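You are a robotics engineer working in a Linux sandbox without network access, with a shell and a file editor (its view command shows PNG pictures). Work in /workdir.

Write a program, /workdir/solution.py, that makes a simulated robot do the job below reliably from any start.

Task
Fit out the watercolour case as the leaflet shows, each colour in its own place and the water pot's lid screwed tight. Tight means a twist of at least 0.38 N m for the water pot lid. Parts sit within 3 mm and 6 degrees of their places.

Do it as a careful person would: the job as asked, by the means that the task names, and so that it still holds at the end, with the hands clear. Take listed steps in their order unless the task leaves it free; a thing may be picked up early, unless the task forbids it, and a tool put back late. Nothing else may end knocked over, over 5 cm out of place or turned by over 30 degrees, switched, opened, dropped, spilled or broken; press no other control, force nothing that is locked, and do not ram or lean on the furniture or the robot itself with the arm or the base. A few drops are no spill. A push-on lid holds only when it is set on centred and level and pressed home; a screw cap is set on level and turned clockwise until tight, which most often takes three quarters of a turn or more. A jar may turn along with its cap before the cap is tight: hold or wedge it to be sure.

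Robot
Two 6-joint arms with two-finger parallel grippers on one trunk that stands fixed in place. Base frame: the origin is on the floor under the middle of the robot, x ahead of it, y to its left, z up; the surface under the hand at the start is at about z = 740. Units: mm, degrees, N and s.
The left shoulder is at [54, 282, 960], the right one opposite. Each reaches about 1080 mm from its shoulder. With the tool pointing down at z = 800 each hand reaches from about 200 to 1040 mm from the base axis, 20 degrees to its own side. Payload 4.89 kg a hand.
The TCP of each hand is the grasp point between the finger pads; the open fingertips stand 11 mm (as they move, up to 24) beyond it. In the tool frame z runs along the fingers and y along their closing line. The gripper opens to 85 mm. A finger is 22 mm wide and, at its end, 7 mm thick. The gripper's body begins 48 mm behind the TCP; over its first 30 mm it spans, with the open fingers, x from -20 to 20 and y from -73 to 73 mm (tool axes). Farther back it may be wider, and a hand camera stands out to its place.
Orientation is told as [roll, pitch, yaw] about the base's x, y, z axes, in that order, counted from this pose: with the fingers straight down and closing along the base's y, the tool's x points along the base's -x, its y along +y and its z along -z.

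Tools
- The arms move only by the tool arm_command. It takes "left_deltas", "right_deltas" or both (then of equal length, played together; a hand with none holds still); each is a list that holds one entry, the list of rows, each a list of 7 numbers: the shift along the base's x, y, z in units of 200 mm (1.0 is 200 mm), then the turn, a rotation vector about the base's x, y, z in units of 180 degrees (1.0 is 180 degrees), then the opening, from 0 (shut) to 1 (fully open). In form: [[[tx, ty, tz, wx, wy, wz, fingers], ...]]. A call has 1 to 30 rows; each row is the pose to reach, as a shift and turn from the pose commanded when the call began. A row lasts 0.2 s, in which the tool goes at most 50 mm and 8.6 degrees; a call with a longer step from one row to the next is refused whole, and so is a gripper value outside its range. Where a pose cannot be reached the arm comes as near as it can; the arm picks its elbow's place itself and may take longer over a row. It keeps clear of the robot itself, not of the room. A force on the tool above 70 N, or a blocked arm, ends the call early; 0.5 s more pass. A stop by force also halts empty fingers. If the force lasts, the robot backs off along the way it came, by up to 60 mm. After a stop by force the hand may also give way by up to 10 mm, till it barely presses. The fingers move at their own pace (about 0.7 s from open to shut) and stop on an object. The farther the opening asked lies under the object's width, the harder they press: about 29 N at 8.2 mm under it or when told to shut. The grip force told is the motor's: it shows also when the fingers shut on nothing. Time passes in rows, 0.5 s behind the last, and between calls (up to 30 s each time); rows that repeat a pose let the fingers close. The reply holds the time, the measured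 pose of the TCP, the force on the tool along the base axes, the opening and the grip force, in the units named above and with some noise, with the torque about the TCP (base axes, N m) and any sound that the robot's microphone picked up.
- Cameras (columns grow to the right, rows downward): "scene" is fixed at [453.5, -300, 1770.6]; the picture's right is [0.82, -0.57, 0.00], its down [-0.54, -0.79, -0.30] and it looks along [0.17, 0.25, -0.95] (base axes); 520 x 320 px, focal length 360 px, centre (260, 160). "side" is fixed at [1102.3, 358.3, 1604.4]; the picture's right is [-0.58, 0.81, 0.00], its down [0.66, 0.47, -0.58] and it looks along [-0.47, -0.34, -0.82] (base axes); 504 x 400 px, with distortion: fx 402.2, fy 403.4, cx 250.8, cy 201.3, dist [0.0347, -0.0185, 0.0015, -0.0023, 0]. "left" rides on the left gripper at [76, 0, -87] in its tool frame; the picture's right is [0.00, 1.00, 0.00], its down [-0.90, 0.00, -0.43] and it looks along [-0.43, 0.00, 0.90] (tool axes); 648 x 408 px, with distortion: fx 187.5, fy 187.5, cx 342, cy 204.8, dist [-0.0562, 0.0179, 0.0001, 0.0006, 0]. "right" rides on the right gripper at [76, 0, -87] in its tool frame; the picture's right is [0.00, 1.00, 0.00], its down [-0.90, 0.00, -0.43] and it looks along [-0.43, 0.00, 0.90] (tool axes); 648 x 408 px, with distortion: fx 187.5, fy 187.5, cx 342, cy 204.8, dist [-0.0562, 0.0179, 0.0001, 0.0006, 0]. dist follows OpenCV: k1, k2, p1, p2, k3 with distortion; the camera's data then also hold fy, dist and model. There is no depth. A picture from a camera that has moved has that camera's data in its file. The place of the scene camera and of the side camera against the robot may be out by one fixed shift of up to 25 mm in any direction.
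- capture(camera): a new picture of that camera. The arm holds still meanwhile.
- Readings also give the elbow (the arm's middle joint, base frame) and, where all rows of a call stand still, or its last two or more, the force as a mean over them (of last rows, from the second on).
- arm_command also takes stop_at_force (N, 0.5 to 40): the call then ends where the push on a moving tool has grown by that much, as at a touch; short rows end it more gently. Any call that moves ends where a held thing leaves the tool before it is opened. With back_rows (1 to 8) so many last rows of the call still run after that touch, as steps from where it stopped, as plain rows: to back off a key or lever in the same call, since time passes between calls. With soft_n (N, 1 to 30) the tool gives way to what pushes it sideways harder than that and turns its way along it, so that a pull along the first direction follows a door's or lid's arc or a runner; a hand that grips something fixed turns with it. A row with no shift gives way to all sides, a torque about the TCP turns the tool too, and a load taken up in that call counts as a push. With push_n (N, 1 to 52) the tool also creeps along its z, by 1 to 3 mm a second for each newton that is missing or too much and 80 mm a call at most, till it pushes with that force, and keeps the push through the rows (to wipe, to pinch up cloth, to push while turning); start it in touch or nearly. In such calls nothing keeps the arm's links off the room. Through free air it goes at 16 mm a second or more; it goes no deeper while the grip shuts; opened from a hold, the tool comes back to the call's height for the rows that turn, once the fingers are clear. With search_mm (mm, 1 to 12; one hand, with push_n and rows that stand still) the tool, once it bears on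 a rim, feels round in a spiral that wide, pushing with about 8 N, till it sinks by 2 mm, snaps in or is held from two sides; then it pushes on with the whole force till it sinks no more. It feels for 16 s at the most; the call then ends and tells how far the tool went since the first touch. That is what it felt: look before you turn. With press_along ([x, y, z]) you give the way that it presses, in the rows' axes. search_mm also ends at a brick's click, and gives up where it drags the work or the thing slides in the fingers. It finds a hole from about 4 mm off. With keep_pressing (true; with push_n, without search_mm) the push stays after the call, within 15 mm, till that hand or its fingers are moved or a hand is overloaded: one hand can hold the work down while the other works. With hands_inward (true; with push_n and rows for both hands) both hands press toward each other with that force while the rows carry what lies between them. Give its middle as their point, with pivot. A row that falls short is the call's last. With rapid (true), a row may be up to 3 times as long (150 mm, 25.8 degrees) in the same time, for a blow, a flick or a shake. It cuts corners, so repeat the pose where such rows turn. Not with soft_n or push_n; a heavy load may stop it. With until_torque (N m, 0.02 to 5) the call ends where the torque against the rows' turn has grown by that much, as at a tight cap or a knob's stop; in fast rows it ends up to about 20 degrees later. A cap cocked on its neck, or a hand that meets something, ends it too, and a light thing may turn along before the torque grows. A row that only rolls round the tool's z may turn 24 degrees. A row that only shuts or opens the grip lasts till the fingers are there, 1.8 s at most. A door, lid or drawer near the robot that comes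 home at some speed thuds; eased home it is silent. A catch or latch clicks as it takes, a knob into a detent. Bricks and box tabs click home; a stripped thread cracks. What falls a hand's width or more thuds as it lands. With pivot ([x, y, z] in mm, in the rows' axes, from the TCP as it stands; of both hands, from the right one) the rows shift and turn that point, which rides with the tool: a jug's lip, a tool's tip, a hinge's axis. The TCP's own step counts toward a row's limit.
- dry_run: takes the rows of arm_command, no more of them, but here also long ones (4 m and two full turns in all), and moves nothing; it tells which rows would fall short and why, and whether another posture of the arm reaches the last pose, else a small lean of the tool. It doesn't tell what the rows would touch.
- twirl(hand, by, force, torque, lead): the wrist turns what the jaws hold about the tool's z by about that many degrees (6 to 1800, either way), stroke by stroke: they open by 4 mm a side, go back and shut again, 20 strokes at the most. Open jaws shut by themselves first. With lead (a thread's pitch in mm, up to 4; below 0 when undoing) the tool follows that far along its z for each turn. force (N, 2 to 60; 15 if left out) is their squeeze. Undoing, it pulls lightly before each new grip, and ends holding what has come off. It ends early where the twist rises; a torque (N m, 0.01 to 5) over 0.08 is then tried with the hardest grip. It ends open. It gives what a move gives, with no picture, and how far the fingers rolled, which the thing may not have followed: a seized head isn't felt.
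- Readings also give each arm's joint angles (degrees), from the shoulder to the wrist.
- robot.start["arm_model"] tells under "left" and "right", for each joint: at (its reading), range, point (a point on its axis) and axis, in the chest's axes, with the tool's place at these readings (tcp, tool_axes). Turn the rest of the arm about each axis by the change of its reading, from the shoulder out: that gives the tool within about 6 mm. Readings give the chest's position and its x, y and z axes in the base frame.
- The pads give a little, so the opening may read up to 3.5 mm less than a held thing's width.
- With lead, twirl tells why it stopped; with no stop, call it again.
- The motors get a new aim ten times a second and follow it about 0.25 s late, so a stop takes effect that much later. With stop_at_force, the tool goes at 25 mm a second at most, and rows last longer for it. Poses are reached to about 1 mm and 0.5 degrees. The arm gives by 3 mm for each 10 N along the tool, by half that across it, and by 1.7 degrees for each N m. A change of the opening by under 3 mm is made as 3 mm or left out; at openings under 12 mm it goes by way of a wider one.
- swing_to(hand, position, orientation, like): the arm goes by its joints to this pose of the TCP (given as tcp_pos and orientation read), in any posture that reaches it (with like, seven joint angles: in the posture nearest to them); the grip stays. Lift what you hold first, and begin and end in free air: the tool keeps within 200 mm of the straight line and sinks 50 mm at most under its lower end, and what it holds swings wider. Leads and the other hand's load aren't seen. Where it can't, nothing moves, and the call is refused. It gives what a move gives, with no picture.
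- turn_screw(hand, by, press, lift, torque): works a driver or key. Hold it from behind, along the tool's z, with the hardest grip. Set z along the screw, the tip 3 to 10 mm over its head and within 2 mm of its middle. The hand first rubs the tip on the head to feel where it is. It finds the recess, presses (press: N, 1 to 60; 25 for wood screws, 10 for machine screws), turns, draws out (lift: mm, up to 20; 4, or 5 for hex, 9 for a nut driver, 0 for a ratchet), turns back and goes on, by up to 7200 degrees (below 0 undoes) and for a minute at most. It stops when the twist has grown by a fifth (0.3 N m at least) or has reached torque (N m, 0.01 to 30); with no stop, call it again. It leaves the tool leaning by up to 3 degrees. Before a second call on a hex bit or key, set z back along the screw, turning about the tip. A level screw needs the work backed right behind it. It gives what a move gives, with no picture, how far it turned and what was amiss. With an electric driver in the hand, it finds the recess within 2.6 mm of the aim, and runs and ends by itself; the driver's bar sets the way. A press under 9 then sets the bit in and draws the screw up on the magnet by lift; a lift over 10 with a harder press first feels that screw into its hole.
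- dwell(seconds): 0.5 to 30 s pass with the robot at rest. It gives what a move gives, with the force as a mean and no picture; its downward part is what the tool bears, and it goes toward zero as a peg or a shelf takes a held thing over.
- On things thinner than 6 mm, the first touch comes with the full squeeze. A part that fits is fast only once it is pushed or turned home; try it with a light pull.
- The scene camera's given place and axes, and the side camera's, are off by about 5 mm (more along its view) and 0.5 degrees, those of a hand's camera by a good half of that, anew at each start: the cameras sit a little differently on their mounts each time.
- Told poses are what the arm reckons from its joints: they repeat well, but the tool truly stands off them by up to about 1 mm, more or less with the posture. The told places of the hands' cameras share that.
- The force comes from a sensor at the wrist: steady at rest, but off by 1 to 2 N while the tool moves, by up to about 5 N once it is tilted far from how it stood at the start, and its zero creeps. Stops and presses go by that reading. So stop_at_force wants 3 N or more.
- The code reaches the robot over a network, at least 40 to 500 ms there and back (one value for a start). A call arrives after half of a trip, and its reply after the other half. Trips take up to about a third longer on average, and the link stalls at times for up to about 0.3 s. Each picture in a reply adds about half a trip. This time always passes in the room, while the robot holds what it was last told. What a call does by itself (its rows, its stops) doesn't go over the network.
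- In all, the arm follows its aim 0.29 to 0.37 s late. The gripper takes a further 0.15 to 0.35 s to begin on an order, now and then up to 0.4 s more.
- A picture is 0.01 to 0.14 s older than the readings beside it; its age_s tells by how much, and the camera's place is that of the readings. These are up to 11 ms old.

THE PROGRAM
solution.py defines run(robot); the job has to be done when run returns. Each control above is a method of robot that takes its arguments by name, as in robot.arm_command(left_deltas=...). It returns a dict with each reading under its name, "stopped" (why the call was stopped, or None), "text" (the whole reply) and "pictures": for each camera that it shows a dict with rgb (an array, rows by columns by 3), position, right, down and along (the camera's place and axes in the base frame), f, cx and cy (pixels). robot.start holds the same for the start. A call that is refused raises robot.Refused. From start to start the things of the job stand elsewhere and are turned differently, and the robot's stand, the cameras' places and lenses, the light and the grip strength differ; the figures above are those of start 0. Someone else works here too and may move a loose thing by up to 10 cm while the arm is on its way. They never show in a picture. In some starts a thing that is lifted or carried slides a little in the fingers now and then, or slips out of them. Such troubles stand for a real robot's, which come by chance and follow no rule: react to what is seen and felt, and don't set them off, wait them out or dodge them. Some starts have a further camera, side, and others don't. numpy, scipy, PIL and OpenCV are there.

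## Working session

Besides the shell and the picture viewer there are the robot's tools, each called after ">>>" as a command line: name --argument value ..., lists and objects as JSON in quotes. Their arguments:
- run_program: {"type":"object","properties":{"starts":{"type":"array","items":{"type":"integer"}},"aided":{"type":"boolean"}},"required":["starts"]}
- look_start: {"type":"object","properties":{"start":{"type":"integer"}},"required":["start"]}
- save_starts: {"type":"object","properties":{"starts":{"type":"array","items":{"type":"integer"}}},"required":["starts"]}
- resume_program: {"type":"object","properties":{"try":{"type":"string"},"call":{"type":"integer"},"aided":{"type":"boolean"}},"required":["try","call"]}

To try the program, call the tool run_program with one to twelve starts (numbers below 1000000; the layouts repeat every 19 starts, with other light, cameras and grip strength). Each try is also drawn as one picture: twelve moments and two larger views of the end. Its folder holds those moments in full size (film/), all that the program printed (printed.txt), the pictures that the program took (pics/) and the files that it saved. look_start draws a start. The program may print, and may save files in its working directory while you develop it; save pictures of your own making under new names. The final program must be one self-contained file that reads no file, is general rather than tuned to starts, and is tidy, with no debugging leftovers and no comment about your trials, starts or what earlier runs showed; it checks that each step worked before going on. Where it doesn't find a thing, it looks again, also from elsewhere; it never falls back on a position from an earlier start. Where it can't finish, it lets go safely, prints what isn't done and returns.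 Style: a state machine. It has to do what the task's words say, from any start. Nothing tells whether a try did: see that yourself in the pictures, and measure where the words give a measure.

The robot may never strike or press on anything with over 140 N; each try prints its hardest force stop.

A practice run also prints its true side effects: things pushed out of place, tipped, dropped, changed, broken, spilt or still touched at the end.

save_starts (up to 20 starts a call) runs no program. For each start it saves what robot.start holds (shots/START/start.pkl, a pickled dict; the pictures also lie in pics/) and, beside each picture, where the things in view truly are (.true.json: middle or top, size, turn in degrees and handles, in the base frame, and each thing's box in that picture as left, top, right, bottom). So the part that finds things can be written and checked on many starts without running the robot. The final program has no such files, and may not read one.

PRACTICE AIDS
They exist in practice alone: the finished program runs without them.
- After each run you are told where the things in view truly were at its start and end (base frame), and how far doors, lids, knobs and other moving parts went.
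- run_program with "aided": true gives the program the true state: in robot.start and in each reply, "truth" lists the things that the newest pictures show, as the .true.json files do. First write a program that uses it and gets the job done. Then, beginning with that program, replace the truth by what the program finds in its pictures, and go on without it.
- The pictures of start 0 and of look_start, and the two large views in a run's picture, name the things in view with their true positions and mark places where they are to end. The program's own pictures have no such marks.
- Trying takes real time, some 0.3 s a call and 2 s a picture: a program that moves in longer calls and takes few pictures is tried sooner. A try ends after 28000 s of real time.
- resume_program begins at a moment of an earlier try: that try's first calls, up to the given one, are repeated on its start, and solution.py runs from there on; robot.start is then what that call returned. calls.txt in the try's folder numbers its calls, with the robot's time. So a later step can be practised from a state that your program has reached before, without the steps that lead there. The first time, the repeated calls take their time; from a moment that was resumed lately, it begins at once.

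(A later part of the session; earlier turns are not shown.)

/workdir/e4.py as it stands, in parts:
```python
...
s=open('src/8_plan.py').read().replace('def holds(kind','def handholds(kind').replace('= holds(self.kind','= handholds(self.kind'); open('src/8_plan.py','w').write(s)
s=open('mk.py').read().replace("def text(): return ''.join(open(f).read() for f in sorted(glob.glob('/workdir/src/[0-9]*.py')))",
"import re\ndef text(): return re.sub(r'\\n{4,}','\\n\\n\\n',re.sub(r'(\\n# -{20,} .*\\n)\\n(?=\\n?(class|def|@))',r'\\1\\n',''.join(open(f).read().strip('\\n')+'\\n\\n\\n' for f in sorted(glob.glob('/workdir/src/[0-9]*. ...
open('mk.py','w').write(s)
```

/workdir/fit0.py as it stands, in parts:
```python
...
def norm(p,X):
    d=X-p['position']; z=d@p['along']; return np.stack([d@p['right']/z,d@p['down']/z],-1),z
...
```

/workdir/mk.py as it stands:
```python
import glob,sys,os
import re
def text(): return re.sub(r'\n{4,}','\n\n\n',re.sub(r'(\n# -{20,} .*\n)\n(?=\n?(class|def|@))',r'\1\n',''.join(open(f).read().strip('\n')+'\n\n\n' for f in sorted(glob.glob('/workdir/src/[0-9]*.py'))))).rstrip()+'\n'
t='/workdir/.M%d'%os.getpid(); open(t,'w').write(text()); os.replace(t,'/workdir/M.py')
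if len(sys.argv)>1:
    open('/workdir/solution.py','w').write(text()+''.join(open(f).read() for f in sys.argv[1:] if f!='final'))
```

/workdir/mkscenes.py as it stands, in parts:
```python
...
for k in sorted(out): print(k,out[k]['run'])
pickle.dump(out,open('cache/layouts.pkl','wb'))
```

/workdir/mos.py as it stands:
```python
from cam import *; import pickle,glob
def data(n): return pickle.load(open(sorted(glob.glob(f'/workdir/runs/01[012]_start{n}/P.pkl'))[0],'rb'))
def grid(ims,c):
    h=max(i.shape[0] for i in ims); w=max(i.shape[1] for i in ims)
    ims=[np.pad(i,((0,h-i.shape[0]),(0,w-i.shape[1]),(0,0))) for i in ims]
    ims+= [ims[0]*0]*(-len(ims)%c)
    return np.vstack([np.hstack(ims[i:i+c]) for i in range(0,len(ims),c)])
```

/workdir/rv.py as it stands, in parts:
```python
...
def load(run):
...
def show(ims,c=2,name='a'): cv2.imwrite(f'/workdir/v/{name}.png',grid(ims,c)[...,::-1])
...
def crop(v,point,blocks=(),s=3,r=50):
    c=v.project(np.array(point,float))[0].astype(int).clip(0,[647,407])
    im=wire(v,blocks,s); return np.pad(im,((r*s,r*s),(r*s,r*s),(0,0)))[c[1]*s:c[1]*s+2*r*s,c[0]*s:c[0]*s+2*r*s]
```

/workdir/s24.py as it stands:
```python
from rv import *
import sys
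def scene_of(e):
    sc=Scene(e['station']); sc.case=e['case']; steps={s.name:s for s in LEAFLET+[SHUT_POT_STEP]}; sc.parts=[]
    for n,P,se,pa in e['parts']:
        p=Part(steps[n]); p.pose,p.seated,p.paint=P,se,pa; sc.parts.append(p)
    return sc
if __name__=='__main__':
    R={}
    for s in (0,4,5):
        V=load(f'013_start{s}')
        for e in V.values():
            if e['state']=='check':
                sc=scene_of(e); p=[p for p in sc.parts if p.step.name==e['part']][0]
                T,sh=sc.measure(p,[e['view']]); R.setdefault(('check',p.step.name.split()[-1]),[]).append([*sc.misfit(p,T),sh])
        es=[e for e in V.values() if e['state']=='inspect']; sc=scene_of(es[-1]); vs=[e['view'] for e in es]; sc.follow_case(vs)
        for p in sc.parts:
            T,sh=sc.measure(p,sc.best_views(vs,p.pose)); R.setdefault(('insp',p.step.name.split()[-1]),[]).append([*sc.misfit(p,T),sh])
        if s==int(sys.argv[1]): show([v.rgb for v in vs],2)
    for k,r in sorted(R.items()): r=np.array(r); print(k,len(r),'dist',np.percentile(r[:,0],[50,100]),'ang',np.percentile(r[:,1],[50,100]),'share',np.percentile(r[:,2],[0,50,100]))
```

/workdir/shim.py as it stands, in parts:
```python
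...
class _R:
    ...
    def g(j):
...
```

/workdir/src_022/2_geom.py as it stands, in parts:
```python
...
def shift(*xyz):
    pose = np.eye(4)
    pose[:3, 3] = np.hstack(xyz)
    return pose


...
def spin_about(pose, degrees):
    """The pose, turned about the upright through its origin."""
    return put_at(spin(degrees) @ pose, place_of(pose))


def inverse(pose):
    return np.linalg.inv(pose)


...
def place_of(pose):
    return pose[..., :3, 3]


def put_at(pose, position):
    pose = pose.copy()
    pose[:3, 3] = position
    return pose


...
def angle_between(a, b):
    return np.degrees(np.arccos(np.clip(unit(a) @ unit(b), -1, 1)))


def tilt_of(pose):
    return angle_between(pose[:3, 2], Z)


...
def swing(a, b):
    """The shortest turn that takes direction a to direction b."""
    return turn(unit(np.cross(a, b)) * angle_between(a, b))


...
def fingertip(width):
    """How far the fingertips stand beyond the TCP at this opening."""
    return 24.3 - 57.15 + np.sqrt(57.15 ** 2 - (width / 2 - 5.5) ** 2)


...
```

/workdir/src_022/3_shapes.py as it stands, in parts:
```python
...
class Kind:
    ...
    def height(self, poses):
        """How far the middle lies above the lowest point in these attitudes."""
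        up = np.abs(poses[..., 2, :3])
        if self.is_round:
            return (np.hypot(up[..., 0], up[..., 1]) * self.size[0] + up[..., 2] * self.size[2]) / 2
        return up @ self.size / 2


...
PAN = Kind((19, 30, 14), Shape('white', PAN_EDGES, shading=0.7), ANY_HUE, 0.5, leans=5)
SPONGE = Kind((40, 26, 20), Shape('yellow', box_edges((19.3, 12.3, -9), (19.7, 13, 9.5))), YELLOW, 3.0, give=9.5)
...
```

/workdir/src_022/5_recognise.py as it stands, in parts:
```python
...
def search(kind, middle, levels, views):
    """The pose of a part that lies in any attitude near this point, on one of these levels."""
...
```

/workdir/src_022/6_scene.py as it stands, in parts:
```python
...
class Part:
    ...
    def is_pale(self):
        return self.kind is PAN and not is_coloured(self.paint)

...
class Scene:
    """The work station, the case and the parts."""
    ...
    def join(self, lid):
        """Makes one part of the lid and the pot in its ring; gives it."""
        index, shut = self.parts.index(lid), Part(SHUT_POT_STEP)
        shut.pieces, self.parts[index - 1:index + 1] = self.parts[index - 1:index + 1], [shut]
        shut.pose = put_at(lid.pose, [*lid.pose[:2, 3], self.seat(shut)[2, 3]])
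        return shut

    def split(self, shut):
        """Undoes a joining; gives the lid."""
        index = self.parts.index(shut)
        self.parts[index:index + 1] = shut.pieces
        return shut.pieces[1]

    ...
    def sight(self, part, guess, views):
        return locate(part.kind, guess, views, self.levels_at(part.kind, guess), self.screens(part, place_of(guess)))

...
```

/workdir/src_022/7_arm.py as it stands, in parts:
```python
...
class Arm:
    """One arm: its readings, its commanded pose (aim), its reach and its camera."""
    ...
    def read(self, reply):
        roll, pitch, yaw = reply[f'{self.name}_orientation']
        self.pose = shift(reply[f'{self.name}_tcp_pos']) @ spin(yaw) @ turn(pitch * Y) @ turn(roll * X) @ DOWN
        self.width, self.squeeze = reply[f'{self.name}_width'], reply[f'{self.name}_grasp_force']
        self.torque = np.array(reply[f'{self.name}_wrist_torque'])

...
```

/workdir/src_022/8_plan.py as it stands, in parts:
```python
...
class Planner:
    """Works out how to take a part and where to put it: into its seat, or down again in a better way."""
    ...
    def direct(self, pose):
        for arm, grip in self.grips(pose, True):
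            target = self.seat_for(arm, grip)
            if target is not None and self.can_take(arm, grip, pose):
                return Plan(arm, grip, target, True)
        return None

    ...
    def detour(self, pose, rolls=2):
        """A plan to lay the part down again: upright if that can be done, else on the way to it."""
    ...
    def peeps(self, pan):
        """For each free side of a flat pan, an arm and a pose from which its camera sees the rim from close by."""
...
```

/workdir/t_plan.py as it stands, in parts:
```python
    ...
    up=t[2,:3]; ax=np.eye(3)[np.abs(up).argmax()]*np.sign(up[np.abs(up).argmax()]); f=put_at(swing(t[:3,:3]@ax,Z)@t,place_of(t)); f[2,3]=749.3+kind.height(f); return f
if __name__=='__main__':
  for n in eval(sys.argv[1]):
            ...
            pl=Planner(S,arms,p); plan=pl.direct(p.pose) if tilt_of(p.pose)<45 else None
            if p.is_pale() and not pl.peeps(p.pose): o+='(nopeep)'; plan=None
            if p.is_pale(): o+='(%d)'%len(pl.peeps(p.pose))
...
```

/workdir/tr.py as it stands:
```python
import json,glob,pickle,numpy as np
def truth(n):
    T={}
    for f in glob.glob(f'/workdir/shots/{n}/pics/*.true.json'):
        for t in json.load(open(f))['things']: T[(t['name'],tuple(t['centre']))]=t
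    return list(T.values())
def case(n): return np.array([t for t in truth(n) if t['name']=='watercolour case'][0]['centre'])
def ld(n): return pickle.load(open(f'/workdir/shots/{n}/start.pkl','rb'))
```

```bash
cd /workdir && export OMP_NUM_THREADS=1 && cat > t_plan2.py <<'EOF'
from dev import *
from tr import ld
import sys
LAY=pickle.load(open('cache/layouts.pkl','rb'))
def scene(n,seed=0):
    rng=np.random.default_rng(seed)
    if n in LAY:
        e=LAY[n]; case=e['case']; L=[(a,b,d) for a,b,c,d in e['parts']]
    else: case,L=pickle.load(open('cache/scene%d.pkl'%(n+19),'rb'))
    j=lambda T,s:spin_about(shift(rng.normal(0,s,2),0)@T,rng.normal(0,s*.2 if T is case else s)) if seed else T
    S=Scene(j(case,.7))
    for p,(nm,pose,paint) in zip(S.parts,L): p.pose,p.paint=j(pose,.5),paint
    return S
def flat(kind,t):
    up=t[2,:3]; ax=np.eye(3)[np.abs(up).argmax()]*np.sign(up[np.abs(up).argmax()]); f=put_at(swing(t[:3,:3]@ax,Z)@t,place_of(t)); f[2,3]=749.3+kind.height(f); return f
def gripinfo(kind,g):
    mid=inverse(g.pose)[:3,3]; ease=kind.depth-(fingertip(g.width)-mid[2]); return ease,mid[0]
def arms_of(n):
    class R: start=ld(n%19)
    return Arm(R,'left'),Arm(R,'right')
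if __name__=='__main__':
  for n in eval(sys.argv[1]):
   for seed in eval(sys.argv[2]) if len(sys.argv)>2 else [0]:
    arms=arms_of(n); S=scene(n,seed); out='%d %s:'%(n,place_of(S.case)[:2].round()); T0=time.time()
    for p in S.parts:
        t0=time.time(); o=''; odd=False
        for k in range(5):
            pl=Planner(S,arms,p); plan=pl.direct(p.pose) if tilt_of(p.pose)<45 else None
            if p.is_pale() and k==0 and not pl.peeps(p.pose): o+='(nopeep)'; plan=None
            plan=plan or pl.detour(p.pose)
            if plan is None: o+='FAIL'; odd=True; break
            a=plan.arm; a.aim=plan.target@plan.grip.pose; t1,t2=(angle_between((q@plan.grip.pose)[:3,2],-Z) for q in(p.pose,plan.target))
            ease,off=gripinfo(p.kind,plan.grip)
            o+='%s[%d>%d w%d+%d%s%s%s]'%(a.name[0],t1,t2,plan.grip.width,plan.grip.opening-plan.grip.width,' E%.1f'%ease if ease>.5 else '',' o%.0f'%off if abs(off)>1 and p.kind is PAN else '','' if plan.seats else ' t%d>%d'%(tilt_of(p.pose),tilt_of(plan.target)))
            odd|=ease>2 or (p.kind is SPONGE and plan.grip.width>30) or ('-v' in sys.argv and (ease>.5 or not plan.seats or abs(off)>1 and p.kind is PAN))
            if plan.seats: p.pose=plan.target; p.seated=True; break
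            p.pose=flat(p.kind,plan.target); p.cake_signs=[2,None]
        dt=time.time()-t0
        if odd or dt>4: out+=' '+p.step.name[:7]+':'+o+('(%.0fs)'%dt if dt>2 else '')
    print(out,'%.0fs'%(time.time()-T0),flush=True)
EOF
(python t_plan2.py 'range(0,19,2)' '[0]' -v > o1.txt 2>&1 & python t_plan2.py 'range(1,19,2)' '[0]' -v > o2.txt 2>&1; wait); cat o1.txt o2.txt | sort -n
```

```text
0 [764. -61.]: front r:r[1>0 w37+14 E3.0] white p:(nopeep)l[4>5 w19+14 t0>0]l[0>0 w30+14] orange :l[0>0 w19+14 t0>0]l[0>0 w30+14] teal pa:l[24>45 w30+14 t89>19]l[0>0 w30+14] 1s
1 [ 715. -160.]: pink pa:l[0>0 w19+14 t0>0]l[0>0 w30+14] teal pa:l[19>49 w30+14 t89>20]l[0>0 w30+14] 1s
2 [715. -11.]: white p:l[2>39 w30+14 t52>10]l[0>0 w30+14] beige p:(nopeep)l[0>0 w19+14 t0>0]l[0>0 w30+14] 0s
3 [715.  40.]: white p:l[5>25 w30+14 t109>89]l[25>45 w30+14 t90>19]l[0>0 w30+14] orange :l[0>0 w19+14 t0>0]r[0>0 w30+14] purple :l[20>19 w19+14 t0>0]r[0>0 w30+14] blue pa:l[0>0 w19+14 t0>0]l[0>0 w30+14] 1s
4 [816. -12.]: red pan:r[25>45 w30+14 t90>19]l[0>0 w30+14] purple :r[5>5 w30+14 E1.5] 0s
5 [715.  -9.]: white p:l[24>45 w30+14 t89>19]l[0>0 w30+14] yellow :l[0>0 w19+14 t0>0]r[0>0 w30+14] black p:r[19>49 w30+14 t89>20]r[0>0 w30+14] 1s
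6 [815.  40.]: back ra:l[0>0 w37+14 E1.5] white p:(nopeep)l[2>0 w19+14 t2>0]l[0>0 w30+14] lid:r[2>10 w40+14 t9>0]r[0>0 w40+14] 1s
7 [665. -10.]: white p:(nopeep)l[0>0 w30+14 t0>0]l[0>0 w30+14] green p:l[0>0 w30+14 E3.0] beige p:(nopeep)l[0>0 w19+14 t0>0]r[0>0 w30+14] 1s
8 [815.  40.]: back ra:l[4>4 w37+14 E3.5] orange :l[0>0 w19+14 t0>0]l[0>0 w30+14] sponge:r[3>20 w26+14 t21>0]r[0>0 w26+14] lid:r[2>5 w40+14 t7>0]r[0>0 w40+14] 1s
9 [ 715. -160.]: white p:(nopeep)l[0>0 w19+14 t0>0]l[0>0 w30+14] pink pa:l[14>54 w30+14 E3.0 t89>20]l[0>0 w30+14] black p:l[24>45 w30+14 t89>19]l[0>0 w30+14] sponge:r[0>0 w26+14 E1.5] 1s
10 [664.  40.]: purple :l[0>0 w19+14 t0>0]l[0>0 w30+14] sponge:r[0>0 w40+14 t0>0]r[0>0 w26+14] 1s
11 [715.  40.]: brown p:l[0>0 w19+14 t0>0]l[0>0 w30+14] 0s
12 [666. -60.]: yellow :l[4>4 w30+14 E1.5] blue pa:l[0>0 w19+14 E3.0 t0>0]l[0>0 w30+14] green p:l[0>0 w19+14 t0>0]l[0>0 w30+14] sponge:r[0>0 w40+14 t0>0]r[0>0 w26+14] 1s
13 [ 815. -160.]: white p:l[4>5 w30+14 E1.5] orange :l[0>0 w30+14 t0>0]r[0>0 w30+14] red pan:r[0>0 w19+14 t0>0]r[0>0 w30+14] purple :r[4>5 w30+14 E1.5] blue pa:l[0>0 w30+14 E1.5] beige p:(nopeep)r[10>10 w30+14 t0>0]r[0>0 w30+14] brown p:l[0>0 w30+14 t0>0]r[4>5 w30+14 E1.5] black p:l[15>15 w19+14 t0>0]r[4>4 w30+14 E1.5] sponge:r[5>30 w40+14 t29>0]r[0>0 w26+14] 1s
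14 [815. -10.]: teal pa:l[0>0 w30+14 E3.0] 0s
15 [665. -60.]: red pan:l[0>0 w19+14 t0>0]l[0>0 w30+14] 0s
16 [ 815. -109.]: white p:(nopeep)l[5>5 w30+14 t0>0]l[0>0 w30+14] orange :l[5>4 w30+14 E1.5] pink pa:l[0>0 w30+14 t0>0]r[0>0 w30+14] purple :l[0>0 w30+14 t0>0]r[0>0 w30+14] brown p:l[0>0 w19+14 t0>0]l[0>0 w30+14] black p:l[4>4 w30+14 E1.5] water p:r[26>60 w38+14 t95>9]r[0>0 w38+14] 2s
17 [715. -10.]: orange :l[0>0 w19+14 t0>0]r[0>0 w30+14] purple :l[0>0 w19+14 t0>0]r[0>0 w30+14] 1s
18 [715.  40.]: red pan:l[0>0 w19+14 t0>0]l[0>0 w30+14] purple :l[0>0 w19+14 t0>0]l[0>0 w30+14] 1s
```

```bash
cd /workdir && for r in 022_start107 022_start108 022_start105 022_start106; do echo == $r; grep -A6 'take sponge' runs/$r/log.txt | grep -E 'take|o(30|16|1[0-9]|2[0-9]) |SETB' | cut -c1-200 | head -14; done
```

```text
== 022_start107
 451.4 take sponge cpu50
 458.8    #254 r 2  o30 [748.2, -280.5, 778.9] [0.0, 0.3, 7.0] F [1.0, 0.5, 0.3] T [-0.09, 0.12, 0.01] w 25.5 18.3  
 462.7   SETBACK the grip missed
 477.7 take sponge cpu54
 485.1    #271 r 2  o30 [750.1, -280.7, 778.1] [0.0, 0.0, 7.4] F [1.0, 0.4, 0.1] T [-0.05, 0.13, 0.01] w 31.6 5.7 stopped in row 2 (right hand): the held thing left the tool; the commanded pose is now
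 485.1   SETBACK stopped in row 2 (right hand): the held thing left the tool; the commanded pose is now the measured one
 488.8 take sponge cpu54
 496.0    #278 r 2  o30 [752.2, -280.9, 778.6] [0.0, 0.0, 5.3] F [0.6, 0.6, -0.2] T [-0.11, 0.1, 0.0] w 31.9 5.9 stopped in row 2 (right hand): the held thing left the tool; the commanded pose is now 
 496.0   SETBACK stopped in row 2 (right hand): the held thing left the tool; the commanded pose is now the measured one
 499.6 take sponge cpu54
 507.7    #285 r 2  o30 [750.5, -280.9, 778.3] [0.0, 0.0, 5.0] F [0.7, 0.4, 1.0] T [-0.03, 0.09, 0.01] w 31.6 10.8 stopped in row 2 (right hand): the held thing left the tool; the commanded pose is no
 507.7   SETBACK stopped in row 2 (right hand): the held thing left the tool; the commanded pose is now the measured one
 512.2 take sponge cpu55
 518.8    #292 r 2  o30 [752.1, -281.1, 780.3] [0.0, 0.0, 11.2] F [0.9, 1.7, 2.6] T [-0.04, 0.11, 0.0] w 31.6 5.4  
== 022_start108
1001.7 take sponge cpu73
1008.0    #558 r 2  o30 [937.4, -533.7, 773.3] [-0.3, 1.1, 17.7] F [0.0, -0.6, 1.8] T [0.0, -0.05, 0.02] w 31.7 5.3  
1010.5    #559 r 6  o30 [937.1, -533.2, 812.4] [-0.2, 1.5, 17.7] F [-0.2, 0.0, -0.4] T [-0.05, -0.02, 0.02] w 25.6 18.6  
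1011.4    #560 r 13  o30 [937.0, -533.1, 828.8] [-0.2, 1.5, 17.7] F [-0.3, 0.0, 0.1] T [-0.02, -0.08, 0.04] w 30.4 0.0 stopped in row 1 (right hand): the held thing left the tool; the commanded pose i
1039.6 take sponge cpu75
1046.1    #586 r 2  o30 [938.0, -532.0, 772.6] [3.1, -6.3, -164.5] F [-0.5, 0.1, 1.3] T [-0.01, -0.08, 0.04] w 30.8 5.4  
1048.0    #587 r 6  o30 [938.0, -531.8, 812.0] [3.1, -6.2, -164.5] F [-0.2, -0.4, 0.1] T [0.02, -0.05, 0.02] w 30.8 6.1  
1053.8    #588 r 25  o30 [796.8, -425.3, 878.1] [-4.3, 13.1, -16.5] F [0.1, -0.3, 0.4] T [0.01, -0.05, 0.02] w 30.8 5.8  
1069.3 take sponge cpu75
1076.5    #600 r 2  o16 [855.1, -413.8, 779.0] [0.0, 0.2, -89.6] F [-0.3, -0.4, 0.8] T [0.0, -0.05, 0.04] w 18.0 12.3  
1078.4    #601 r 6  o16 [855.1, -413.4, 819.6] [0.0, 0.2, -89.6] F [0.0, 0.2, 0.2] T [-0.07, 0.0, 0.0] w 18.0 11.4  
1082.6    #602 r 17  o16 [860.9, -216.1, 812.3] [-0.1, -0.2, -0.2] F [-0.9, 0.7, 0.7] T [-0.13, -0.11, 0.03] w 18.0 11.4  
== 022_start105
 595.7 take sponge cpu39
 602.5    #344 l 2  o30 [729.3, -160.7, 778.6] [-0.4, -0.1, -90.4] F [-0.9, -0.6, 2.1] T [0.08, -0.08, 0.0] w 31.6 5.3  
 604.5    #345 l 6  o30 [728.8, -160.6, 817.8] [-0.3, -0.1, -90.4] F [-0.4, -1.0, -0.3] T [0.14, -0.07, 0.01] w 31.6 5.6  
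 607.9    #346 l 13  o30 [629.8, -191.3, 803.3] [0.2, 0.1, -30.0] F [-0.5, -0.7, -0.2] T [0.09, -0.08, 0.0] w 31.6 4.8  
 621.6 take sponge cpu39
 628.1    #357 l 2  o16 [629.3, -191.5, 780.0] [0.1, 0.2, -119.5] F [-0.3, -0.7, 1.0] T [0.08, -0.05, -0.01] w 18.9 8.8  
 630.1    #358 l 6  o16 [629.1, -191.6, 819.8] [0.1, 0.2, -119.5] F [-0.5, -0.4, 0.0] T [0.04, -0.08, -0.01] w 18.9 8.7  
 635.1    #359 l 21  o16 [709.8, -16.1, 812.5] [-0.1, -0.3, 0.2] F [-0.3, -0.6, 0.0] T [0.11, -0.07, 0.0] w 18.9 8.6  
== 022_start106
 538.3 take sponge cpu36
 544.9    #319 r 2  o16 [835.7, -283.1, 776.1] [4.4, 8.8, 11.7] F [0.9, 0.5, 0.4] T [-0.08, 0.13, 0.04] w 19.2 7.1  
 546.9    #320 r 6  o16 [836.0, -283.5, 816.2] [4.4, 8.8, 11.7] F [0.8, 0.3, -0.5] T [-0.06, 0.15, 0.03] w 19.2 7.7  
 550.0    #321 r 12  o16 [756.4, -16.6, 812.4] [0.2, -9.7, -0.7] F [1.0, 0.1, 0.2] T [0.0, 0.12, 0.01] w 19.2 7.0  
```

```bash
cd /workdir && grep -E 'rail \(|SETB' runs/022_start104/log.txt | head -44 | cut -c1-110 | awk '!s[$2$3$4$5$6$7]++'; grep -B14 -A3 'not between' runs/022_start104/log.txt | cut -c1-230
```

```text
  75.9      back rail (650.4 -445.7 753.2|t0.0 y90.1) 0.82  
  75.9      front rail (580.3 -445.5 753.2|t0.0 y90.1) 0.79  
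 124.6      back rail (760.2 -104.5 761.2|t0.0 y90.1) 0.81  S
 147.6   SETBACK stopped in row 8 (right hand): the held thing left the tool; the commanded pose is now the me
 160.5      back rail (759.7 -104.5 761.2|t0.0 y90.2) 0.81  S
 160.5      front rail (760.6 -104.1 761.2|t0.0 y90.3) 0.61  
 160.5   SETBACK no way to take it
 178.8      back rail (760.1 -104.3 761.2|t0.0 y90.1) 0.81  S
 178.8      front rail (760.4 -103.9 761.2|t0.0 y90.4) 0.77  
 194.9      back rail (760.0 -104.3 761.2|t0.0 y90.1) 0.81  S
 194.9      front rail (760.4 -104.1 761.2|t0.0 y90.4) 0.76  
 210.1      back rail (760.2 -104.3 761.2|t0.0 y90.1) 0.81  S
 210.1      front rail (760.4 -104.0 761.2|t0.0 y90.5) 0.49  
 227.9      front rail (760.5 -104.0 761.2|t0.0 y90.4) 0.76  
 243.7      front rail (760.4 -104.1 761.2|t0.0 y90.5) 0.74  
 275.6      back rail (760.1 -104.4 761.2|t0.0 y90.1) 0.81  S
 275.6      front rail (760.4 -104.2 761.2|t0.0 y90.5) 0.35  
 305.8      front rail (760.5 -104.2 761.2|t0.0 y90.4) 0.75  
 331.5      back rail (760.2 -104.4 761.2|t0.0 y90.1) 0.81  S
 378.2      back rail (760.0 -104.7 761.2|t0.0 y90.1) 0.81  S
 378.2      front rail (626.4 -318.9 765.8|t9.6 y-89.2) 0.58  
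 421.2      front rail (699.2 -104.4 761.1|t0.0 y-89.9) 0.82  S
 747.6   SETBACK it does not go into its seat
1300.4    #717 r 2  o0 [756.7, -392.3, 891.3] [-0.5, 0.3, 99.8] F [3.3, -4.3, -0.1] T [-0.11, -0.17, 0.32] w 40.7 26.3  
1301.6    #718 r 2  o0 [756.8, -392.6, 891.3] [-0.7, 0.5, 97.9] F [4.0, -3.8, 0.0] T [-0.13, -0.06, 0.33] w 40.7 26.8  
1302.7    #719 r 2  o0 [756.7, -392.8, 891.4] [-0.8, 0.5, 95.8] F [5.2, -4.5, -0.4] T [-0.24, -0.19, 0.32] w 40.7 26.4  
1304.6    #720 r 2  o0 [757.4, -393.1, 891.7] [-0.9, 0.6, 93.4] F [5.8, -5.6, 0.3] T [-0.22, -0.2, 0.27] w 40.7 26.2  
1305.7    #721 r 2  o0 [757.9, -392.9, 891.8] [-0.8, 0.8, 91.6] F [6.5, -6.8, -0.4] T [-0.19, -0.24, 0.32] w 40.7 25.6  
1306.9    #722 r 2  o0 [757.6, -393.4, 891.8] [-1.0, 0.8, 89.7] F [7.4, -6.3, -0.6] T [-0.26, -0.25, 0.36] w 40.7 27.1  
1308.0    #723 r 2  o0 [757.8, -393.4, 891.5] [-1.0, 0.5, 87.8] F [7.7, -7.1, -0.2] T [-0.2, -0.28, 0.37] w 40.7 26.7  
1309.2    #724 r 2  o0 [758.1, -393.8, 891.3] [-1.0, 0.3, 85.9] F [8.4, -7.7, -0.1] T [-0.21, -0.26, 0.45] w 40.7 26.5  
1310.4    #725 r 2  o0 [758.5, -394.1, 891.1] [-0.9, 0.5, 84.0] F [7.8, -7.5, -0.1] T [-0.22, -0.32, 0.49] w 40.7 26.9  
1311.6    #726 r 2  o0 [758.6, -393.7, 891.3] [-1.3, 0.5, 82.1] F [8.7, -9.4, 0.0] T [-0.21, -0.29, 0.52] w 40.7 27.2  
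1312.7    #727 r 2  o0 [758.3, -393.8, 891.5] [-1.3, 0.5, 80.1] F [9.2, -8.5, 0.5] T [-0.23, -0.26, 0.5] w 40.7 26.8  
1316.3    #728 r 2  o50 [760.2, -395.0, 891.3] [-1.7, 0.6, 80.9] F [0.1, -0.3, -0.6] T [0.01, 0.01, 0.01] w 50.8 0.2  
1319.0    #729 r 10  o50 [756.6, -390.7, 891.5] [-0.2, 0.0, 150.6] F [0.3, -0.5, -0.3] T [0.04, 0.02, 0.01] w 50.8 0.0  
1321.7    #730 r 2  o0 [757.4, -395.9, 897.9] [0.6, 0.4, 150.5] F [-3.2, -12.6, 11.6] T [-0.32, -0.01, 0.06] w 3.5 22.7  
1321.7   SETBACK the lid is not between the fingers
1321.7 recover shut water pot cpu159
1322.9    #731 r 2  o0 [757.4, -395.9, 898.0] [0.6, 0.4, 150.5] F [-3.1, -12.6, 11.2] T [-0.31, 0.02, 0.06] w 3.5 22.7  
1324.4    #732 l 30 {'stop_at_force': 4} o0 [748.3, -371.9, 833.0] [-2.2, -64.4, -52.8] F [0.3, 1.0, -0.7] T [-0.1, -0.05, 0.01] w 5.9 1.8 stopped in row 4 (left hand): the force on the tool changed by as much as was asked; the co
```

```bash
cd /workdir && n=$(grep -n 'clamp_pot' runs/022_start104/log.txt | head -1 | cut -d: -f1); sed -n "$((n-3)),$((n+130))p" runs/022_start104/log.txt | grep -v '^ *[0-9.]*      ' | cut -c1-175 | sed 's/stopped in row/STOP/' | awk 'NR<14 || NR>32' | head -90
```

```text
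1168.9    #658 r 1  o31 [761.5, -273.6, 817.7] [0.1, -0.8, -99.9] F [-1.8, 1.8, 3.1] T [0.07, 0.19, 0.01] w 40.7 22.9  
1168.9 lift_pot lid cpu158
1171.1    #659 r 7  o31 [761.6, -274.4, 876.5] [0.5, -1.0, -99.9] F [0.1, -0.2, -0.7] T [-0.01, 0.01, 0.0] w 40.7 23.1  
1171.1 clamp_pot shut water pot cpu158
1175.5    #660 r 18  o31 [757.9, -352.3, 885.5] [-0.5, 0.0, 43.3] F [0.3, 0.4, -0.7] T [-0.09, 0.07, 0.0] w 40.7 23.1  
1178.3    #661 r 10  o31 [756.7, -390.8, 889.9] [0.0, 0.1, 114.9] F [-0.1, -0.1, -0.3] T [-0.02, -0.01, 0.0] w 40.7 22.3  
1183.3    #662 l 21  o56 [693.4, -302.4, 890.1] [-0.8, -64.9, -54.5] F [-0.4, 1.0, -0.6] T [-0.08, -0.08, 0.07] w 56.1 0.0  
1189.3    #663 l 26 {'stop_at_force': 6} o56 [746.1, -376.0, 848.2] [-0.8, -64.9, -54.5] F [-0.4, 1.8, -0.4] T [-0.11, -0.07, 0.01] w 56.1 0.1  
1191.8    #664 l 2  o0 [746.2, -375.8, 848.1] [-0.7, -65.0, -54.6] F [0.1, 1.9, -0.1] T [-0.07, -0.05, 0.0] w 37.2 26.7  
1191.8 tighten shut water pot cpu158
1193.2    #665 r 2  o50 [756.6, -390.8, 889.8] [0.1, 0.1, 114.9] F [0.2, 0.2, -0.2] T [-0.06, 0.02, -0.01] w 49.5 0.0  
1195.1    #666 r 6  o50 [756.4, -390.5, 893.0] [0.1, 0.1, 150.2] F [0.4, -0.5, -0.6] T [0.02, 0.07, -0.01] w 49.5 0.1  
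1197.4    #667 r 2  o0 [756.4, -390.5, 893.1] [0.2, 0.1, 150.2] F [0.2, -0.1, -0.3] T [-0.05, 0.07, -0.01] w 40.7 26.1  
1251.9    #687 r 2  o0 [756.3, -390.8, 892.5] [-0.2, 0.0, 150.0] F [-0.4, -1.1, 0.2] T [-0.04, 0.06, -0.01] w 40.7 26.8  
1257.5    #688 r 16 {'until_torque': 0.15} o0 [756.9, -390.7, 891.9] [-0.1, 0.3, 80.4] F [0.8, -0.5, -0.3] T [0.02, 0.07, 0.05] w 40.7 26.6  
1259.0    #689 r 2  o50 [756.9, -390.7, 892.0] [-0.1, 0.3, 79.9] F [-0.1, -0.4, 0.2] T [0.02, -0.01, -0.01] w 49.5 0.1  
1261.8    #690 r 10  o50 [756.4, -391.1, 891.9] [0.0, 0.3, 150.1] F [0.2, -0.7, -0.1] T [0.07, 0.02, 0.03] w 49.5 0.1  
1264.0    #691 r 2  o0 [756.2, -391.0, 892.0] [0.0, 0.2, 150.1] F [0.4, -0.8, -0.1] T [0.04, 0.09, 0.01] w 40.7 27.0  
1268.0    #692 r 16 {'until_torque': 0.15} o0 [756.7, -390.9, 891.5] [0.1, 0.2, 80.1] F [1.2, 0.1, -0.5] T [-0.02, 0.08, 0.05] w 40.7 26.4  
1269.5    #693 r 2  o50 [756.7, -390.8, 891.5] [0.1, 0.2, 80.1] F [0.0, 0.1, -0.3] T [-0.04, 0.01, 0.01] w 50.4 0.0  
1272.3    #694 r 10  o50 [756.5, -390.8, 891.4] [0.2, 0.2, 150.2] F [-0.1, -0.7, -0.4] T [0.07, -0.02, 0.01] w 50.4 0.1  
1274.6    #695 r 2  o0 [756.4, -391.1, 891.6] [0.2, 0.2, 150.2] F [-0.5, -0.9, -0.1] T [0.0, 0.0, 0.0] w 40.7 26.0  
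1275.9    #696 r 16 {'until_torque': 0.15} o0 [756.2, -391.2, 891.5] [0.1, 0.3, 140.6] F [0.5, -0.3, -0.1] T [-0.01, 0.06, -0.2] w 40.7 26.5 STOP 4 (right hand): the
1277.1    #697 r 2  o0 [756.1, -391.2, 891.5] [0.1, 0.3, 139.7] F [-0.3, -0.8, 0.1] T [0.04, 0.05, 0.24] w 40.7 26.8  
1278.2    #698 r 2  o0 [756.0, -391.3, 891.5] [0.2, 0.3, 137.7] F [-0.5, -0.4, 0.5] T [-0.03, -0.02, 0.29] w 40.7 26.1  
1279.4    #699 r 2  o0 [756.0, -391.3, 891.5] [0.2, 0.3, 135.7] F [-0.5, -0.5, -0.2] T [-0.02, -0.04, 0.35] w 40.7 26.6  
1280.5    #700 r 2  o0 [756.0, -391.3, 891.4] [0.2, 0.3, 134.1] F [-0.1, -0.9, -0.1] T [0.01, 0.0, 0.39] w 40.7 25.9  
1281.7    #701 r 2  o0 [756.0, -391.6, 891.3] [0.3, 0.4, 131.9] F [1.1, -0.8, -0.2] T [-0.14, 0.03, 0.36] w 40.7 26.6  
1282.9    #702 r 2  o0 [756.1, -391.9, 891.4] [0.0, 0.5, 130.1] F [1.0, -1.6, 0.0] T [-0.16, 0.14, 0.39] w 40.7 26.2  
1284.1    #703 r 2  o0 [756.2, -392.1, 891.4] [0.2, 0.3, 128.0] F [1.7, -1.6, -0.3] T [-0.14, 0.01, 0.42] w 40.7 26.1  
1285.2    #704 r 2  o0 [756.0, -392.0, 891.4] [0.2, 0.5, 126.1] F [2.5, -2.5, -0.3] T [-0.12, -0.02, 0.36] w 40.7 26.7  
1286.4    #705 r 2  o0 [756.6, -392.2, 891.6] [0.1, 0.6, 123.8] F [2.7, -3.0, 0.0] T [-0.14, -0.14, 0.36] w 40.7 26.7  
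1287.6    #706 r 2  o0 [756.7, -392.2, 891.7] [0.0, 0.5, 121.6] F [3.3, -2.7, -0.7] T [-0.12, -0.11, 0.29] w 40.7 26.7  
1288.8    #707 r 2  o0 [756.5, -392.0, 891.6] [-0.1, 0.4, 120.1] F [2.2, -2.2, -0.2] T [-0.16, -0.17, 0.4] w 40.7 26.7  
1289.9    #708 r 2  o0 [756.5, -391.7, 891.6] [-0.2, 0.3, 118.0] F [1.6, -1.7, -0.1] T [-0.13, -0.06, 0.43] w 40.7 26.7  
1291.1    #709 r 2  o0 [756.3, -391.4, 891.6] [-0.2, 0.5, 116.3] F [2.0, -2.4, -0.1] T [-0.06, -0.05, 0.48] w 40.7 26.7  
1292.2    #710 r 2  o0 [756.6, -391.8, 891.5] [-0.2, 0.6, 113.8] F [2.1, -1.9, -0.3] T [-0.09, -0.01, 0.42] w 40.7 26.1  
1293.4    #711 r 2  o0 [756.6, -391.8, 891.5] [-0.1, 0.4, 111.8] F [2.9, -2.9, -0.1] T [-0.1, -0.11, 0.33] w 40.7 26.7  
1294.6    #712 r 2  o0 [756.7, -391.9, 891.5] [-0.2, 0.6, 109.7] F [3.2, -2.4, 0.4] T [-0.19, -0.11, 0.32] w 40.7 26.6  
1295.7    #713 r 2  o0 [756.6, -391.7, 891.5] [-0.3, 0.4, 107.7] F [2.8, -2.0, -0.4] T [-0.14, -0.07, 0.35] w 40.7 26.8  
1296.9    #714 r 2  o0 [756.6, -391.7, 891.1] [-0.5, 0.3, 105.8] F [1.7, -2.5, -0.3] T [-0.07, -0.17, 0.33] w 40.7 26.7  
1298.1    #715 r 2  o0 [756.6, -391.6, 891.1] [-0.4, 0.4, 103.5] F [1.7, -2.5, 0.1] T [0.01, -0.2, 0.21] w 40.7 27.4  
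1299.2    #716 r 2  o0 [756.6, -391.8, 891.1] [-0.5, 0.4, 101.9] F [2.9, -3.5, -0.3] T [-0.09, -0.17, 0.28] w 40.7 26.5  
1300.4    #717 r 2  o0 [756.7, -392.3, 891.3] [-0.5, 0.3, 99.8] F [3.3, -4.3, -0.1] T [-0.11, -0.17, 0.32] w 40.7 26.3  
1301.6    #718 r 2  o0 [756.8, -392.6, 891.3] [-0.7, 0.5, 97.9] F [4.0, -3.8, 0.0] T [-0.13, -0.06, 0.33] w 40.7 26.8  
1302.7    #719 r 2  o0 [756.7, -392.8, 891.4] [-0.8, 0.5, 95.8] F [5.2, -4.5, -0.4] T [-0.24, -0.19, 0.32] w 40.7 26.4  
1304.6    #720 r 2  o0 [757.4, -393.1, 891.7] [-0.9, 0.6, 93.4] F [5.8, -5.6, 0.3] T [-0.22, -0.2, 0.27] w 40.7 26.2  
1305.7    #721 r 2  o0 [757.9, -392.9, 891.8] [-0.8, 0.8, 91.6] F [6.5, -6.8, -0.4] T [-0.19, -0.24, 0.32] w 40.7 25.6  
1306.9    #722 r 2  o0 [757.6, -393.4, 891.8] [-1.0, 0.8, 89.7] F [7.4, -6.3, -0.6] T [-0.26, -0.25, 0.36] w 40.7 27.1  
1308.0    #723 r 2  o0 [757.8, -393.4, 891.5] [-1.0, 0.5, 87.8] F [7.7, -7.1, -0.2] T [-0.2, -0.28, 0.37] w 40.7 26.7  
1309.2    #724 r 2  o0 [758.1, -393.8, 891.3] [-1.0, 0.3, 85.9] F [8.4, -7.7, -0.1] T [-0.21, -0.26, 0.45] w 40.7 26.5  
1310.4    #725 r 2  o0 [758.5, -394.1, 891.1] [-0.9, 0.5, 84.0] F [7.8, -7.5, -0.1] T [-0.22, -0.32, 0.49] w 40.7 26.9  
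1311.6    #726 r 2  o0 [758.6, -393.7, 891.3] [-1.3, 0.5, 82.1] F [8.7, -9.4, 0.0] T [-0.21, -0.29, 0.52] w 40.7 27.2  
1312.7    #727 r 2  o0 [758.3, -393.8, 891.5] [-1.3, 0.5, 80.1] F [9.2, -8.5, 0.5] T [-0.23, -0.26, 0.5] w 40.7 26.8  
1316.3    #728 r 2  o50 [760.2, -395.0, 891.3] [-1.7, 0.6, 80.9] F [0.1, -0.3, -0.6] T [0.01, 0.01, 0.01] w 50.8 0.2  
1319.0    #729 r 10  o50 [756.6, -390.7, 891.5] [-0.2, 0.0, 150.6] F [0.3, -0.5, -0.3] T [0.04, 0.02, 0.01] w 50.8 0.0  
1321.7    #730 r 2  o0 [757.4, -395.9, 897.9] [0.6, 0.4, 150.5] F [-3.2, -12.6, 11.6] T [-0.32, -0.01, 0.06] w 3.5 22.7  
1321.7   SETBACK the lid is not between the fingers
1321.7 recover shut water pot cpu159
1322.9    #731 r 2  o0 [757.4, -395.9, 898.0] [0.6, 0.4, 150.5] F [-3.1, -12.6, 11.2] T [-0.31, 0.02, 0.06] w 3.5 22.7  
1324.4    #732 l 30 {'stop_at_force': 4} o0 [748.3, -371.9, 833.0] [-2.2, -64.4, -52.8] F [0.3, 1.0, -0.7] T [-0.1, -0.05, 0.01] w 5.9 1.8 STOP 4 (left hand): the fo
1326.3    #733 l 2  o56 [748.2, -371.9, 832.9] [-2.1, -64.4, -52.8] F [0.2, 0.5, -0.5] T [-0.03, -0.04, 0.05] w 56.3 0.1  
1329.1    #734 l 10  o56 [697.3, -298.1, 876.1] [-2.0, -64.5, -52.8] F [0.5, 0.5, -1.4] T [-0.14, -0.11, 0.01] w 56.3 0.0  
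1334.1    #735 l 21  o56 [480.3, 520.5, 1049.9] [-0.6, 0.3, -0.2] F [1.1, -0.6, 0.2] T [0.09, 0.14, 0.01] w 56.3 0.1  
1335.1    #736 r 1  o0 [756.8, -394.7, 895.9] [0.3, 0.2, 150.5] F [0.2, -0.5, -0.1] T [0.04, 0.02, 0.02] w 0.0 20.4  
1337.0    #737 r 2  o55 [756.8, -394.7, 896.0] [0.3, 0.2, 150.5] F [0.5, -0.4, 0.0] T [0.02, 0.08, 0.02] w 55.2 0.0  
1339.0    #738 r 6  o55 [756.6, -394.7, 940.5] [0.3, 0.2, 150.5] F [-0.4, -0.3, -0.5] T [0.01, -0.07, 0.01] w 55.2 0.1  
1339.0 seek shut water pot cpu159
1343.4    #739 r 18  o85 [759.0, -458.0, 857.4] [0.3, 0.0, 8.1] F [0.2, -0.2, 0.4] T [0.01, 0.03, 0.0] w 85.1 0.0  
1344.5    #740 r 2  o85 [758.3, -461.4, 852.3] [0.3, 0.0, -0.1] F [-0.3, -0.2, 0.5] T [0.01, -0.04, 0.03] w 85.1 0.0  
1344.5    #741 pic right
1346.2    #742 r 4  o85 [758.3, -329.1, 852.5] [0.2, 0.0, -0.1] F [0.2, -0.5, -0.3] T [0.04, 0.0, 0.01] w 85.1 0.1  
1346.2    #743 pic right
1347.8    #744 r 3  o85 [832.5, -328.8, 892.3] [0.3, 0.1, 0.0] F [0.0, -0.6, -0.4] T [0.05, 0.0, 0.02] w 85.1 0.0  
1347.8    #745 pic right
1349.5    #746 r 4  o85 [832.1, -461.1, 892.4] [0.3, 0.0, -0.1] F [0.8, 0.0, 0.0] T [-0.03, 0.12, 0.01] w 85.1 0.0  
1349.5    #747 pic right
1349.5   NOTSEATED sponge 4
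1349.5   case (714.7 -160.3 749.1|t0.0 y0.3) mounts [array([ 1.3,  0.2, -0.1]), array([ 2.6, -0.1, -4. ])]
1349.5 look sponge cpu160
1352.9    #748 r 9  o40 [761.4, -130.6, 840.1] [-10.8, 0.6, -0.3] F [0.0, -0.3, -0.2] T [0.01, 0.0, 0.01] w 40.5 0.1  
1352.9    #749 pic right
1354.5    #750 r 3  o40 [761.6, -204.8, 834.6] [-10.7, 0.6, -0.3] F [0.0, 0.2, 0.3] T [-0.04, 0.01, 0.01] w 40.5 0.0  
1354.5    #751 pic right
1354.5   seen (761.0 -216.4 767.2|t0.0 y0.3) 0.76  plan right True (761.0 -216.4 789.5|t0.0 h0.3) > (761.0 -216.4 789.5|t0.0 h0.3) w26/40
1354.5 look shut water pot cpu160
1359.8    #752 r 20  o55 [849.9, -550.4, 799.6] [4.1, 27.5, -39.5] F [-0.1, -1.2, 0.3] T [0.11, -0.05, -0.04] w 54.3 0.1  
1359.8    #753 pic right
1362.3    #754 r 8  o55 [762.1, -523.6, 821.8] [4.0, 27.5, -39.5] F [-0.8, -1.0, 1.2] T [0.04, -0.15, -0.05] w 54.3 0.1  
1362.3    #755 pic right
```

```bash
cd /workdir; cat > s48.py <<'EOF'
import re,glob,sys
import numpy as np
for f in sorted(glob.glob('runs/0[12]*/log.txt')):
    if f[5:8]<sys.argv[1]: continue
    L=open(f).read().split('\n')
    for i,l in enumerate(L):
        if ' tighten ' not in l: continue
        lw=re.search(r'w (\S+) (\S+)',L[i-1]); seq=[]; on=False
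        for x in L[i+1:]:
            if '#' not in x: break
            if 'until_torque' in x and 'stopped' in x: on=True; seq.append('|'); continue
            if 'until_torque' in x: on=False
            if on and ' o0 ' in x:
                F=np.array(eval(re.search(r'F (\[.*?\])',x)[1])); T=eval(re.search(r'T (\[.*?\])',x)[1]); rw=re.search(r'w (\S+) (\S+)',x)[2]
                seq.append('%.0f(%.0f)'%(T[2]*100,np.hypot(*F[:2])))
            elif on: on=False
        print(f[5:-8],'L',lw[1],lw[2],'R',rw,' '.join(seq)[:150])
EOF
python s48.py 016
```

```text
018_start13 L 37.7 26.8 R 27.1 | 26(1) 32(1) 38(1) 41(1) 42(2) 44(3) 47(3) 50(3) 55(4) 58(4) 59(4)
019_start10 L 38.0 30.6 R 30.3 | 25(2) 30(2) 34(1) 38(2) 42(2) 46(2) 50(2) 53(2)
019_start11 L 37.6 35.8 R 34.8 | 21(1) 28(1) 33(1) 38(1) 42(1) 46(1) 48(2) 54(1)
019_start15 L 37.6 39.8 R 39.9 | 25(1) 30(1) 35(1) 40(1) 46(1) 50(1) 55(1) 61(1)
019_start17 L 37.2 39.2 R 38.7 | 26(1) 31(0) 34(0) 43(0) 46(0) 51(0) 58(1)
019_start18 L 37.1 32.4 R 31.6 | 24(1) 27(1) 33(2) 38(2) 43(1) 49(1) 55(1)
019_start6 L 37.1 27.6 R 27.7 | 21(1) 21(1) 33(1) 38(1) 43(1) 45(1) 49(1) 51(1) 55(1)
019_start7 L 37.6 44.9 R 43.0 | 24(0) 31(0) 35(0) 41(0) 47(0) 53(0) 59(0)
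019_start8 L 37.6 31.8 R 30.2 | 24(1) 28(1) 33(1) 39(1) 44(1) 48(1) 46(1) 32(2) 37(2) 38(4) 41(5) 49(5) 56(6)
020_start14 L 37.6 34.1 R 33.3 | 25(1) 31(0) 36(1) 39(0) 44(0) 48(1) 52(1) 56(1)
020_start9 L 38.0 27.6 R 28.2 | 25(0) 29(0) 34(1) 40(0) 44(1) 53(0) 57(0)
021_start1 L 37.2 44.1 R 44.6 | 25(0) 33(0) 36(0) 43(0) 46(0) 52(1) 59(0)
021_start12 L 37.7 26.3 R 25.2 | 25(1) 30(1) 36(0) 38(1) 46(1) 48(1) 56(1) 61(1)
021_start16 L 37.6 41.9 R 42.1 | 24(1) 27(1) 34(1) 40(1) 45(1) 50(1) 55(1) 61(1)
021_start18 L 37.1 33.0 R 32.0 | 25(1) 31(1) 35(2) 41(1) 45(1) 49(1) 56(1) 60(2)
021_start2 L 37.6 43.5 R 42.9 | 21(1) 26(1) 32(1) 37(1) 42(1) 47(1) 52(2) 57(1)
021_start3 L 37.1 32.5 R 32.3 | 22(0) 29(1) 36(1) 43(1) 45(1) 50(1) 55(1)
022_start100 L 37.2 29.2 R 29.4 | 24(0) 28(0) 34(0) 41(0) 44(0) 50(0) 56(0)
022_start101 L 37.2 27.3 R 27.9 | 24(1) 29(1) 35(1) 40(1) 45(1) 51(1) 55(1) 61(1)
022_start102 L 37.5 24.8 R 24.8 | 23(0) 31(1) 35(1) 38(1) 44(1) 41(2) 45(2) 50(3) 52(4) 55(2)
022_start103 L 37.5 25.7 R 26.1 | 20(2) 26(1) 30(1) 36(1) 38(2) 41(2) 41(3) 45(3) 48(3) 52(4) 52(5) 57(4)
022_start104 L 37.2 26.7 R 26.8 | 24(1) 29(1) 35(1) 39(1) 36(1) 39(2) 42(2) 36(4) 36(4) 29(4) 40(3) 43(2) 48(3) 42(3) 33(4) 32(4) 35(3) 33(3) 21(3) 28(5) 32(5) 33(6) 32(7) 27(8) 32(9
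022_start104 L 37.2 26.9 R 26.5 | 20(0) 53(1)
022_start105 L 37.5 40.0 R 39.7 | 28(0) 32(1) 37(1) 42(0) 47(0) 52(1) 57(0) 64(0)
022_start106 L 37.5 26.6 R 27.0 | 23(0) 28(0) 34(0) 40(0) 41(0) 45(1) 45(1) 50(1) 55(3)
022_start108 L 37.6 40.4 R 40.6 | 27(1) 29(2) 34(1) 38(2) 41(1) 48(1) 53(3) 50(2) 52(4) 53(4) 56(5) 61(5)
022_start109 L 37.2 36.7 R 36.2 | 23(1) 28(1) 32(2) 37(1) 44(2) 50(1) 53(1) 59(1)
022_start110 L 37.2 44.3 R 43.9 | 20(1) 25(1) 31(1) 36(1) 39(1) 46(1) 51(1) 56(2)
022_start111 L 37.5 44.2 R 43.9 | 24(1) 30(1) 34(1) 39(1) 46(1) 50(0) 55(1) 60(1)
```

```bash
cd /workdir && export OMP_NUM_THREADS=1 && cat > s49.py <<'EOF'
from s24 import *
import re
ims=[]
for run in sys.argv[1:]:
    L=open(f'runs/{run}/log.txt').read().split('\n'); V=load(run)
    for i,l in enumerate(L):
        if 'not where it was seen' in l:
            n=int(re.search(r'#(\d+)',L[i-1])[1]); ns=[k for k in V if k<=n][-2:]; es=[V[k] for k in ns]; e=es[-1]
            sc=scene_of(e); p=[p for p in sc.parts if p.step.name==e['part']][0]; vs=[x['view'] for x in es]
            s=sc.sight(p,p.pose,vs)
            c=[t for t in e['truth'] or [] if 'case' not in t['name']]; t=min(c,key=lambda t:np.linalg.norm(t['centre']-place_of(p.pose))) if c else None
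            print(run,n,e['part'],place_of(p.pose).round(),'t%.0f'%tilt_of(p.pose),'share %.2f'%s.share,place_of(s.pose).round(),'t%.0f'%tilt_of(s.pose),t and (t['name'],t['centre'],t['tilt']))
            ims+=[crop(v,place_of(p.pose),[],2,60) for v in vs]
show(ims,6)
EOF
python s49.py 022_start101 022_start103 022_start105 022_start108 022_start109
```

```text
022_start101 139 white pan [827. 381. 756.] t0 share 0.27 [826. 382. 756.] t0 ('teal paint pan', [816.0, 442.0, 756.0], 0)
022_start103 338 dish [ 832. -352.  756.] t0 share 0.21 [ 847. -346.  756.] t0 ('china mixing dish', [885.0, -345.0, 756.0], 0)
022_start105 109 white pan [562. 463. 756.] t0 share 0.29 [563. 463. 754.] t7 ('blue paint pan', [514.0, 437.0, 756.0], 0)
022_start108 221 red pan [822.  24. 756.] t0 share 0.00 [823.  24. 756.] t0 ('red paint pan', [823.0, 24.0, 756.0], 0)
022_start108 239 red pan [822.  24. 756.] t0 share 0.00 [823.  24. 756.] t0 ('red paint pan', [823.0, 24.0, 756.0], 0)
022_start108 316 blue pan [799. 290. 747.] t0 share 0.00 [799. 292. 747.] t0 ('blue paint pan', [778.0, 336.0, 747.0], 0)
022_start109 397 green pan [628. 149. 758.] t90 share 0.00 [629. 148. 756.] t91 ('black paint pan', [626.0, 240.0, 751.0], 21)
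```

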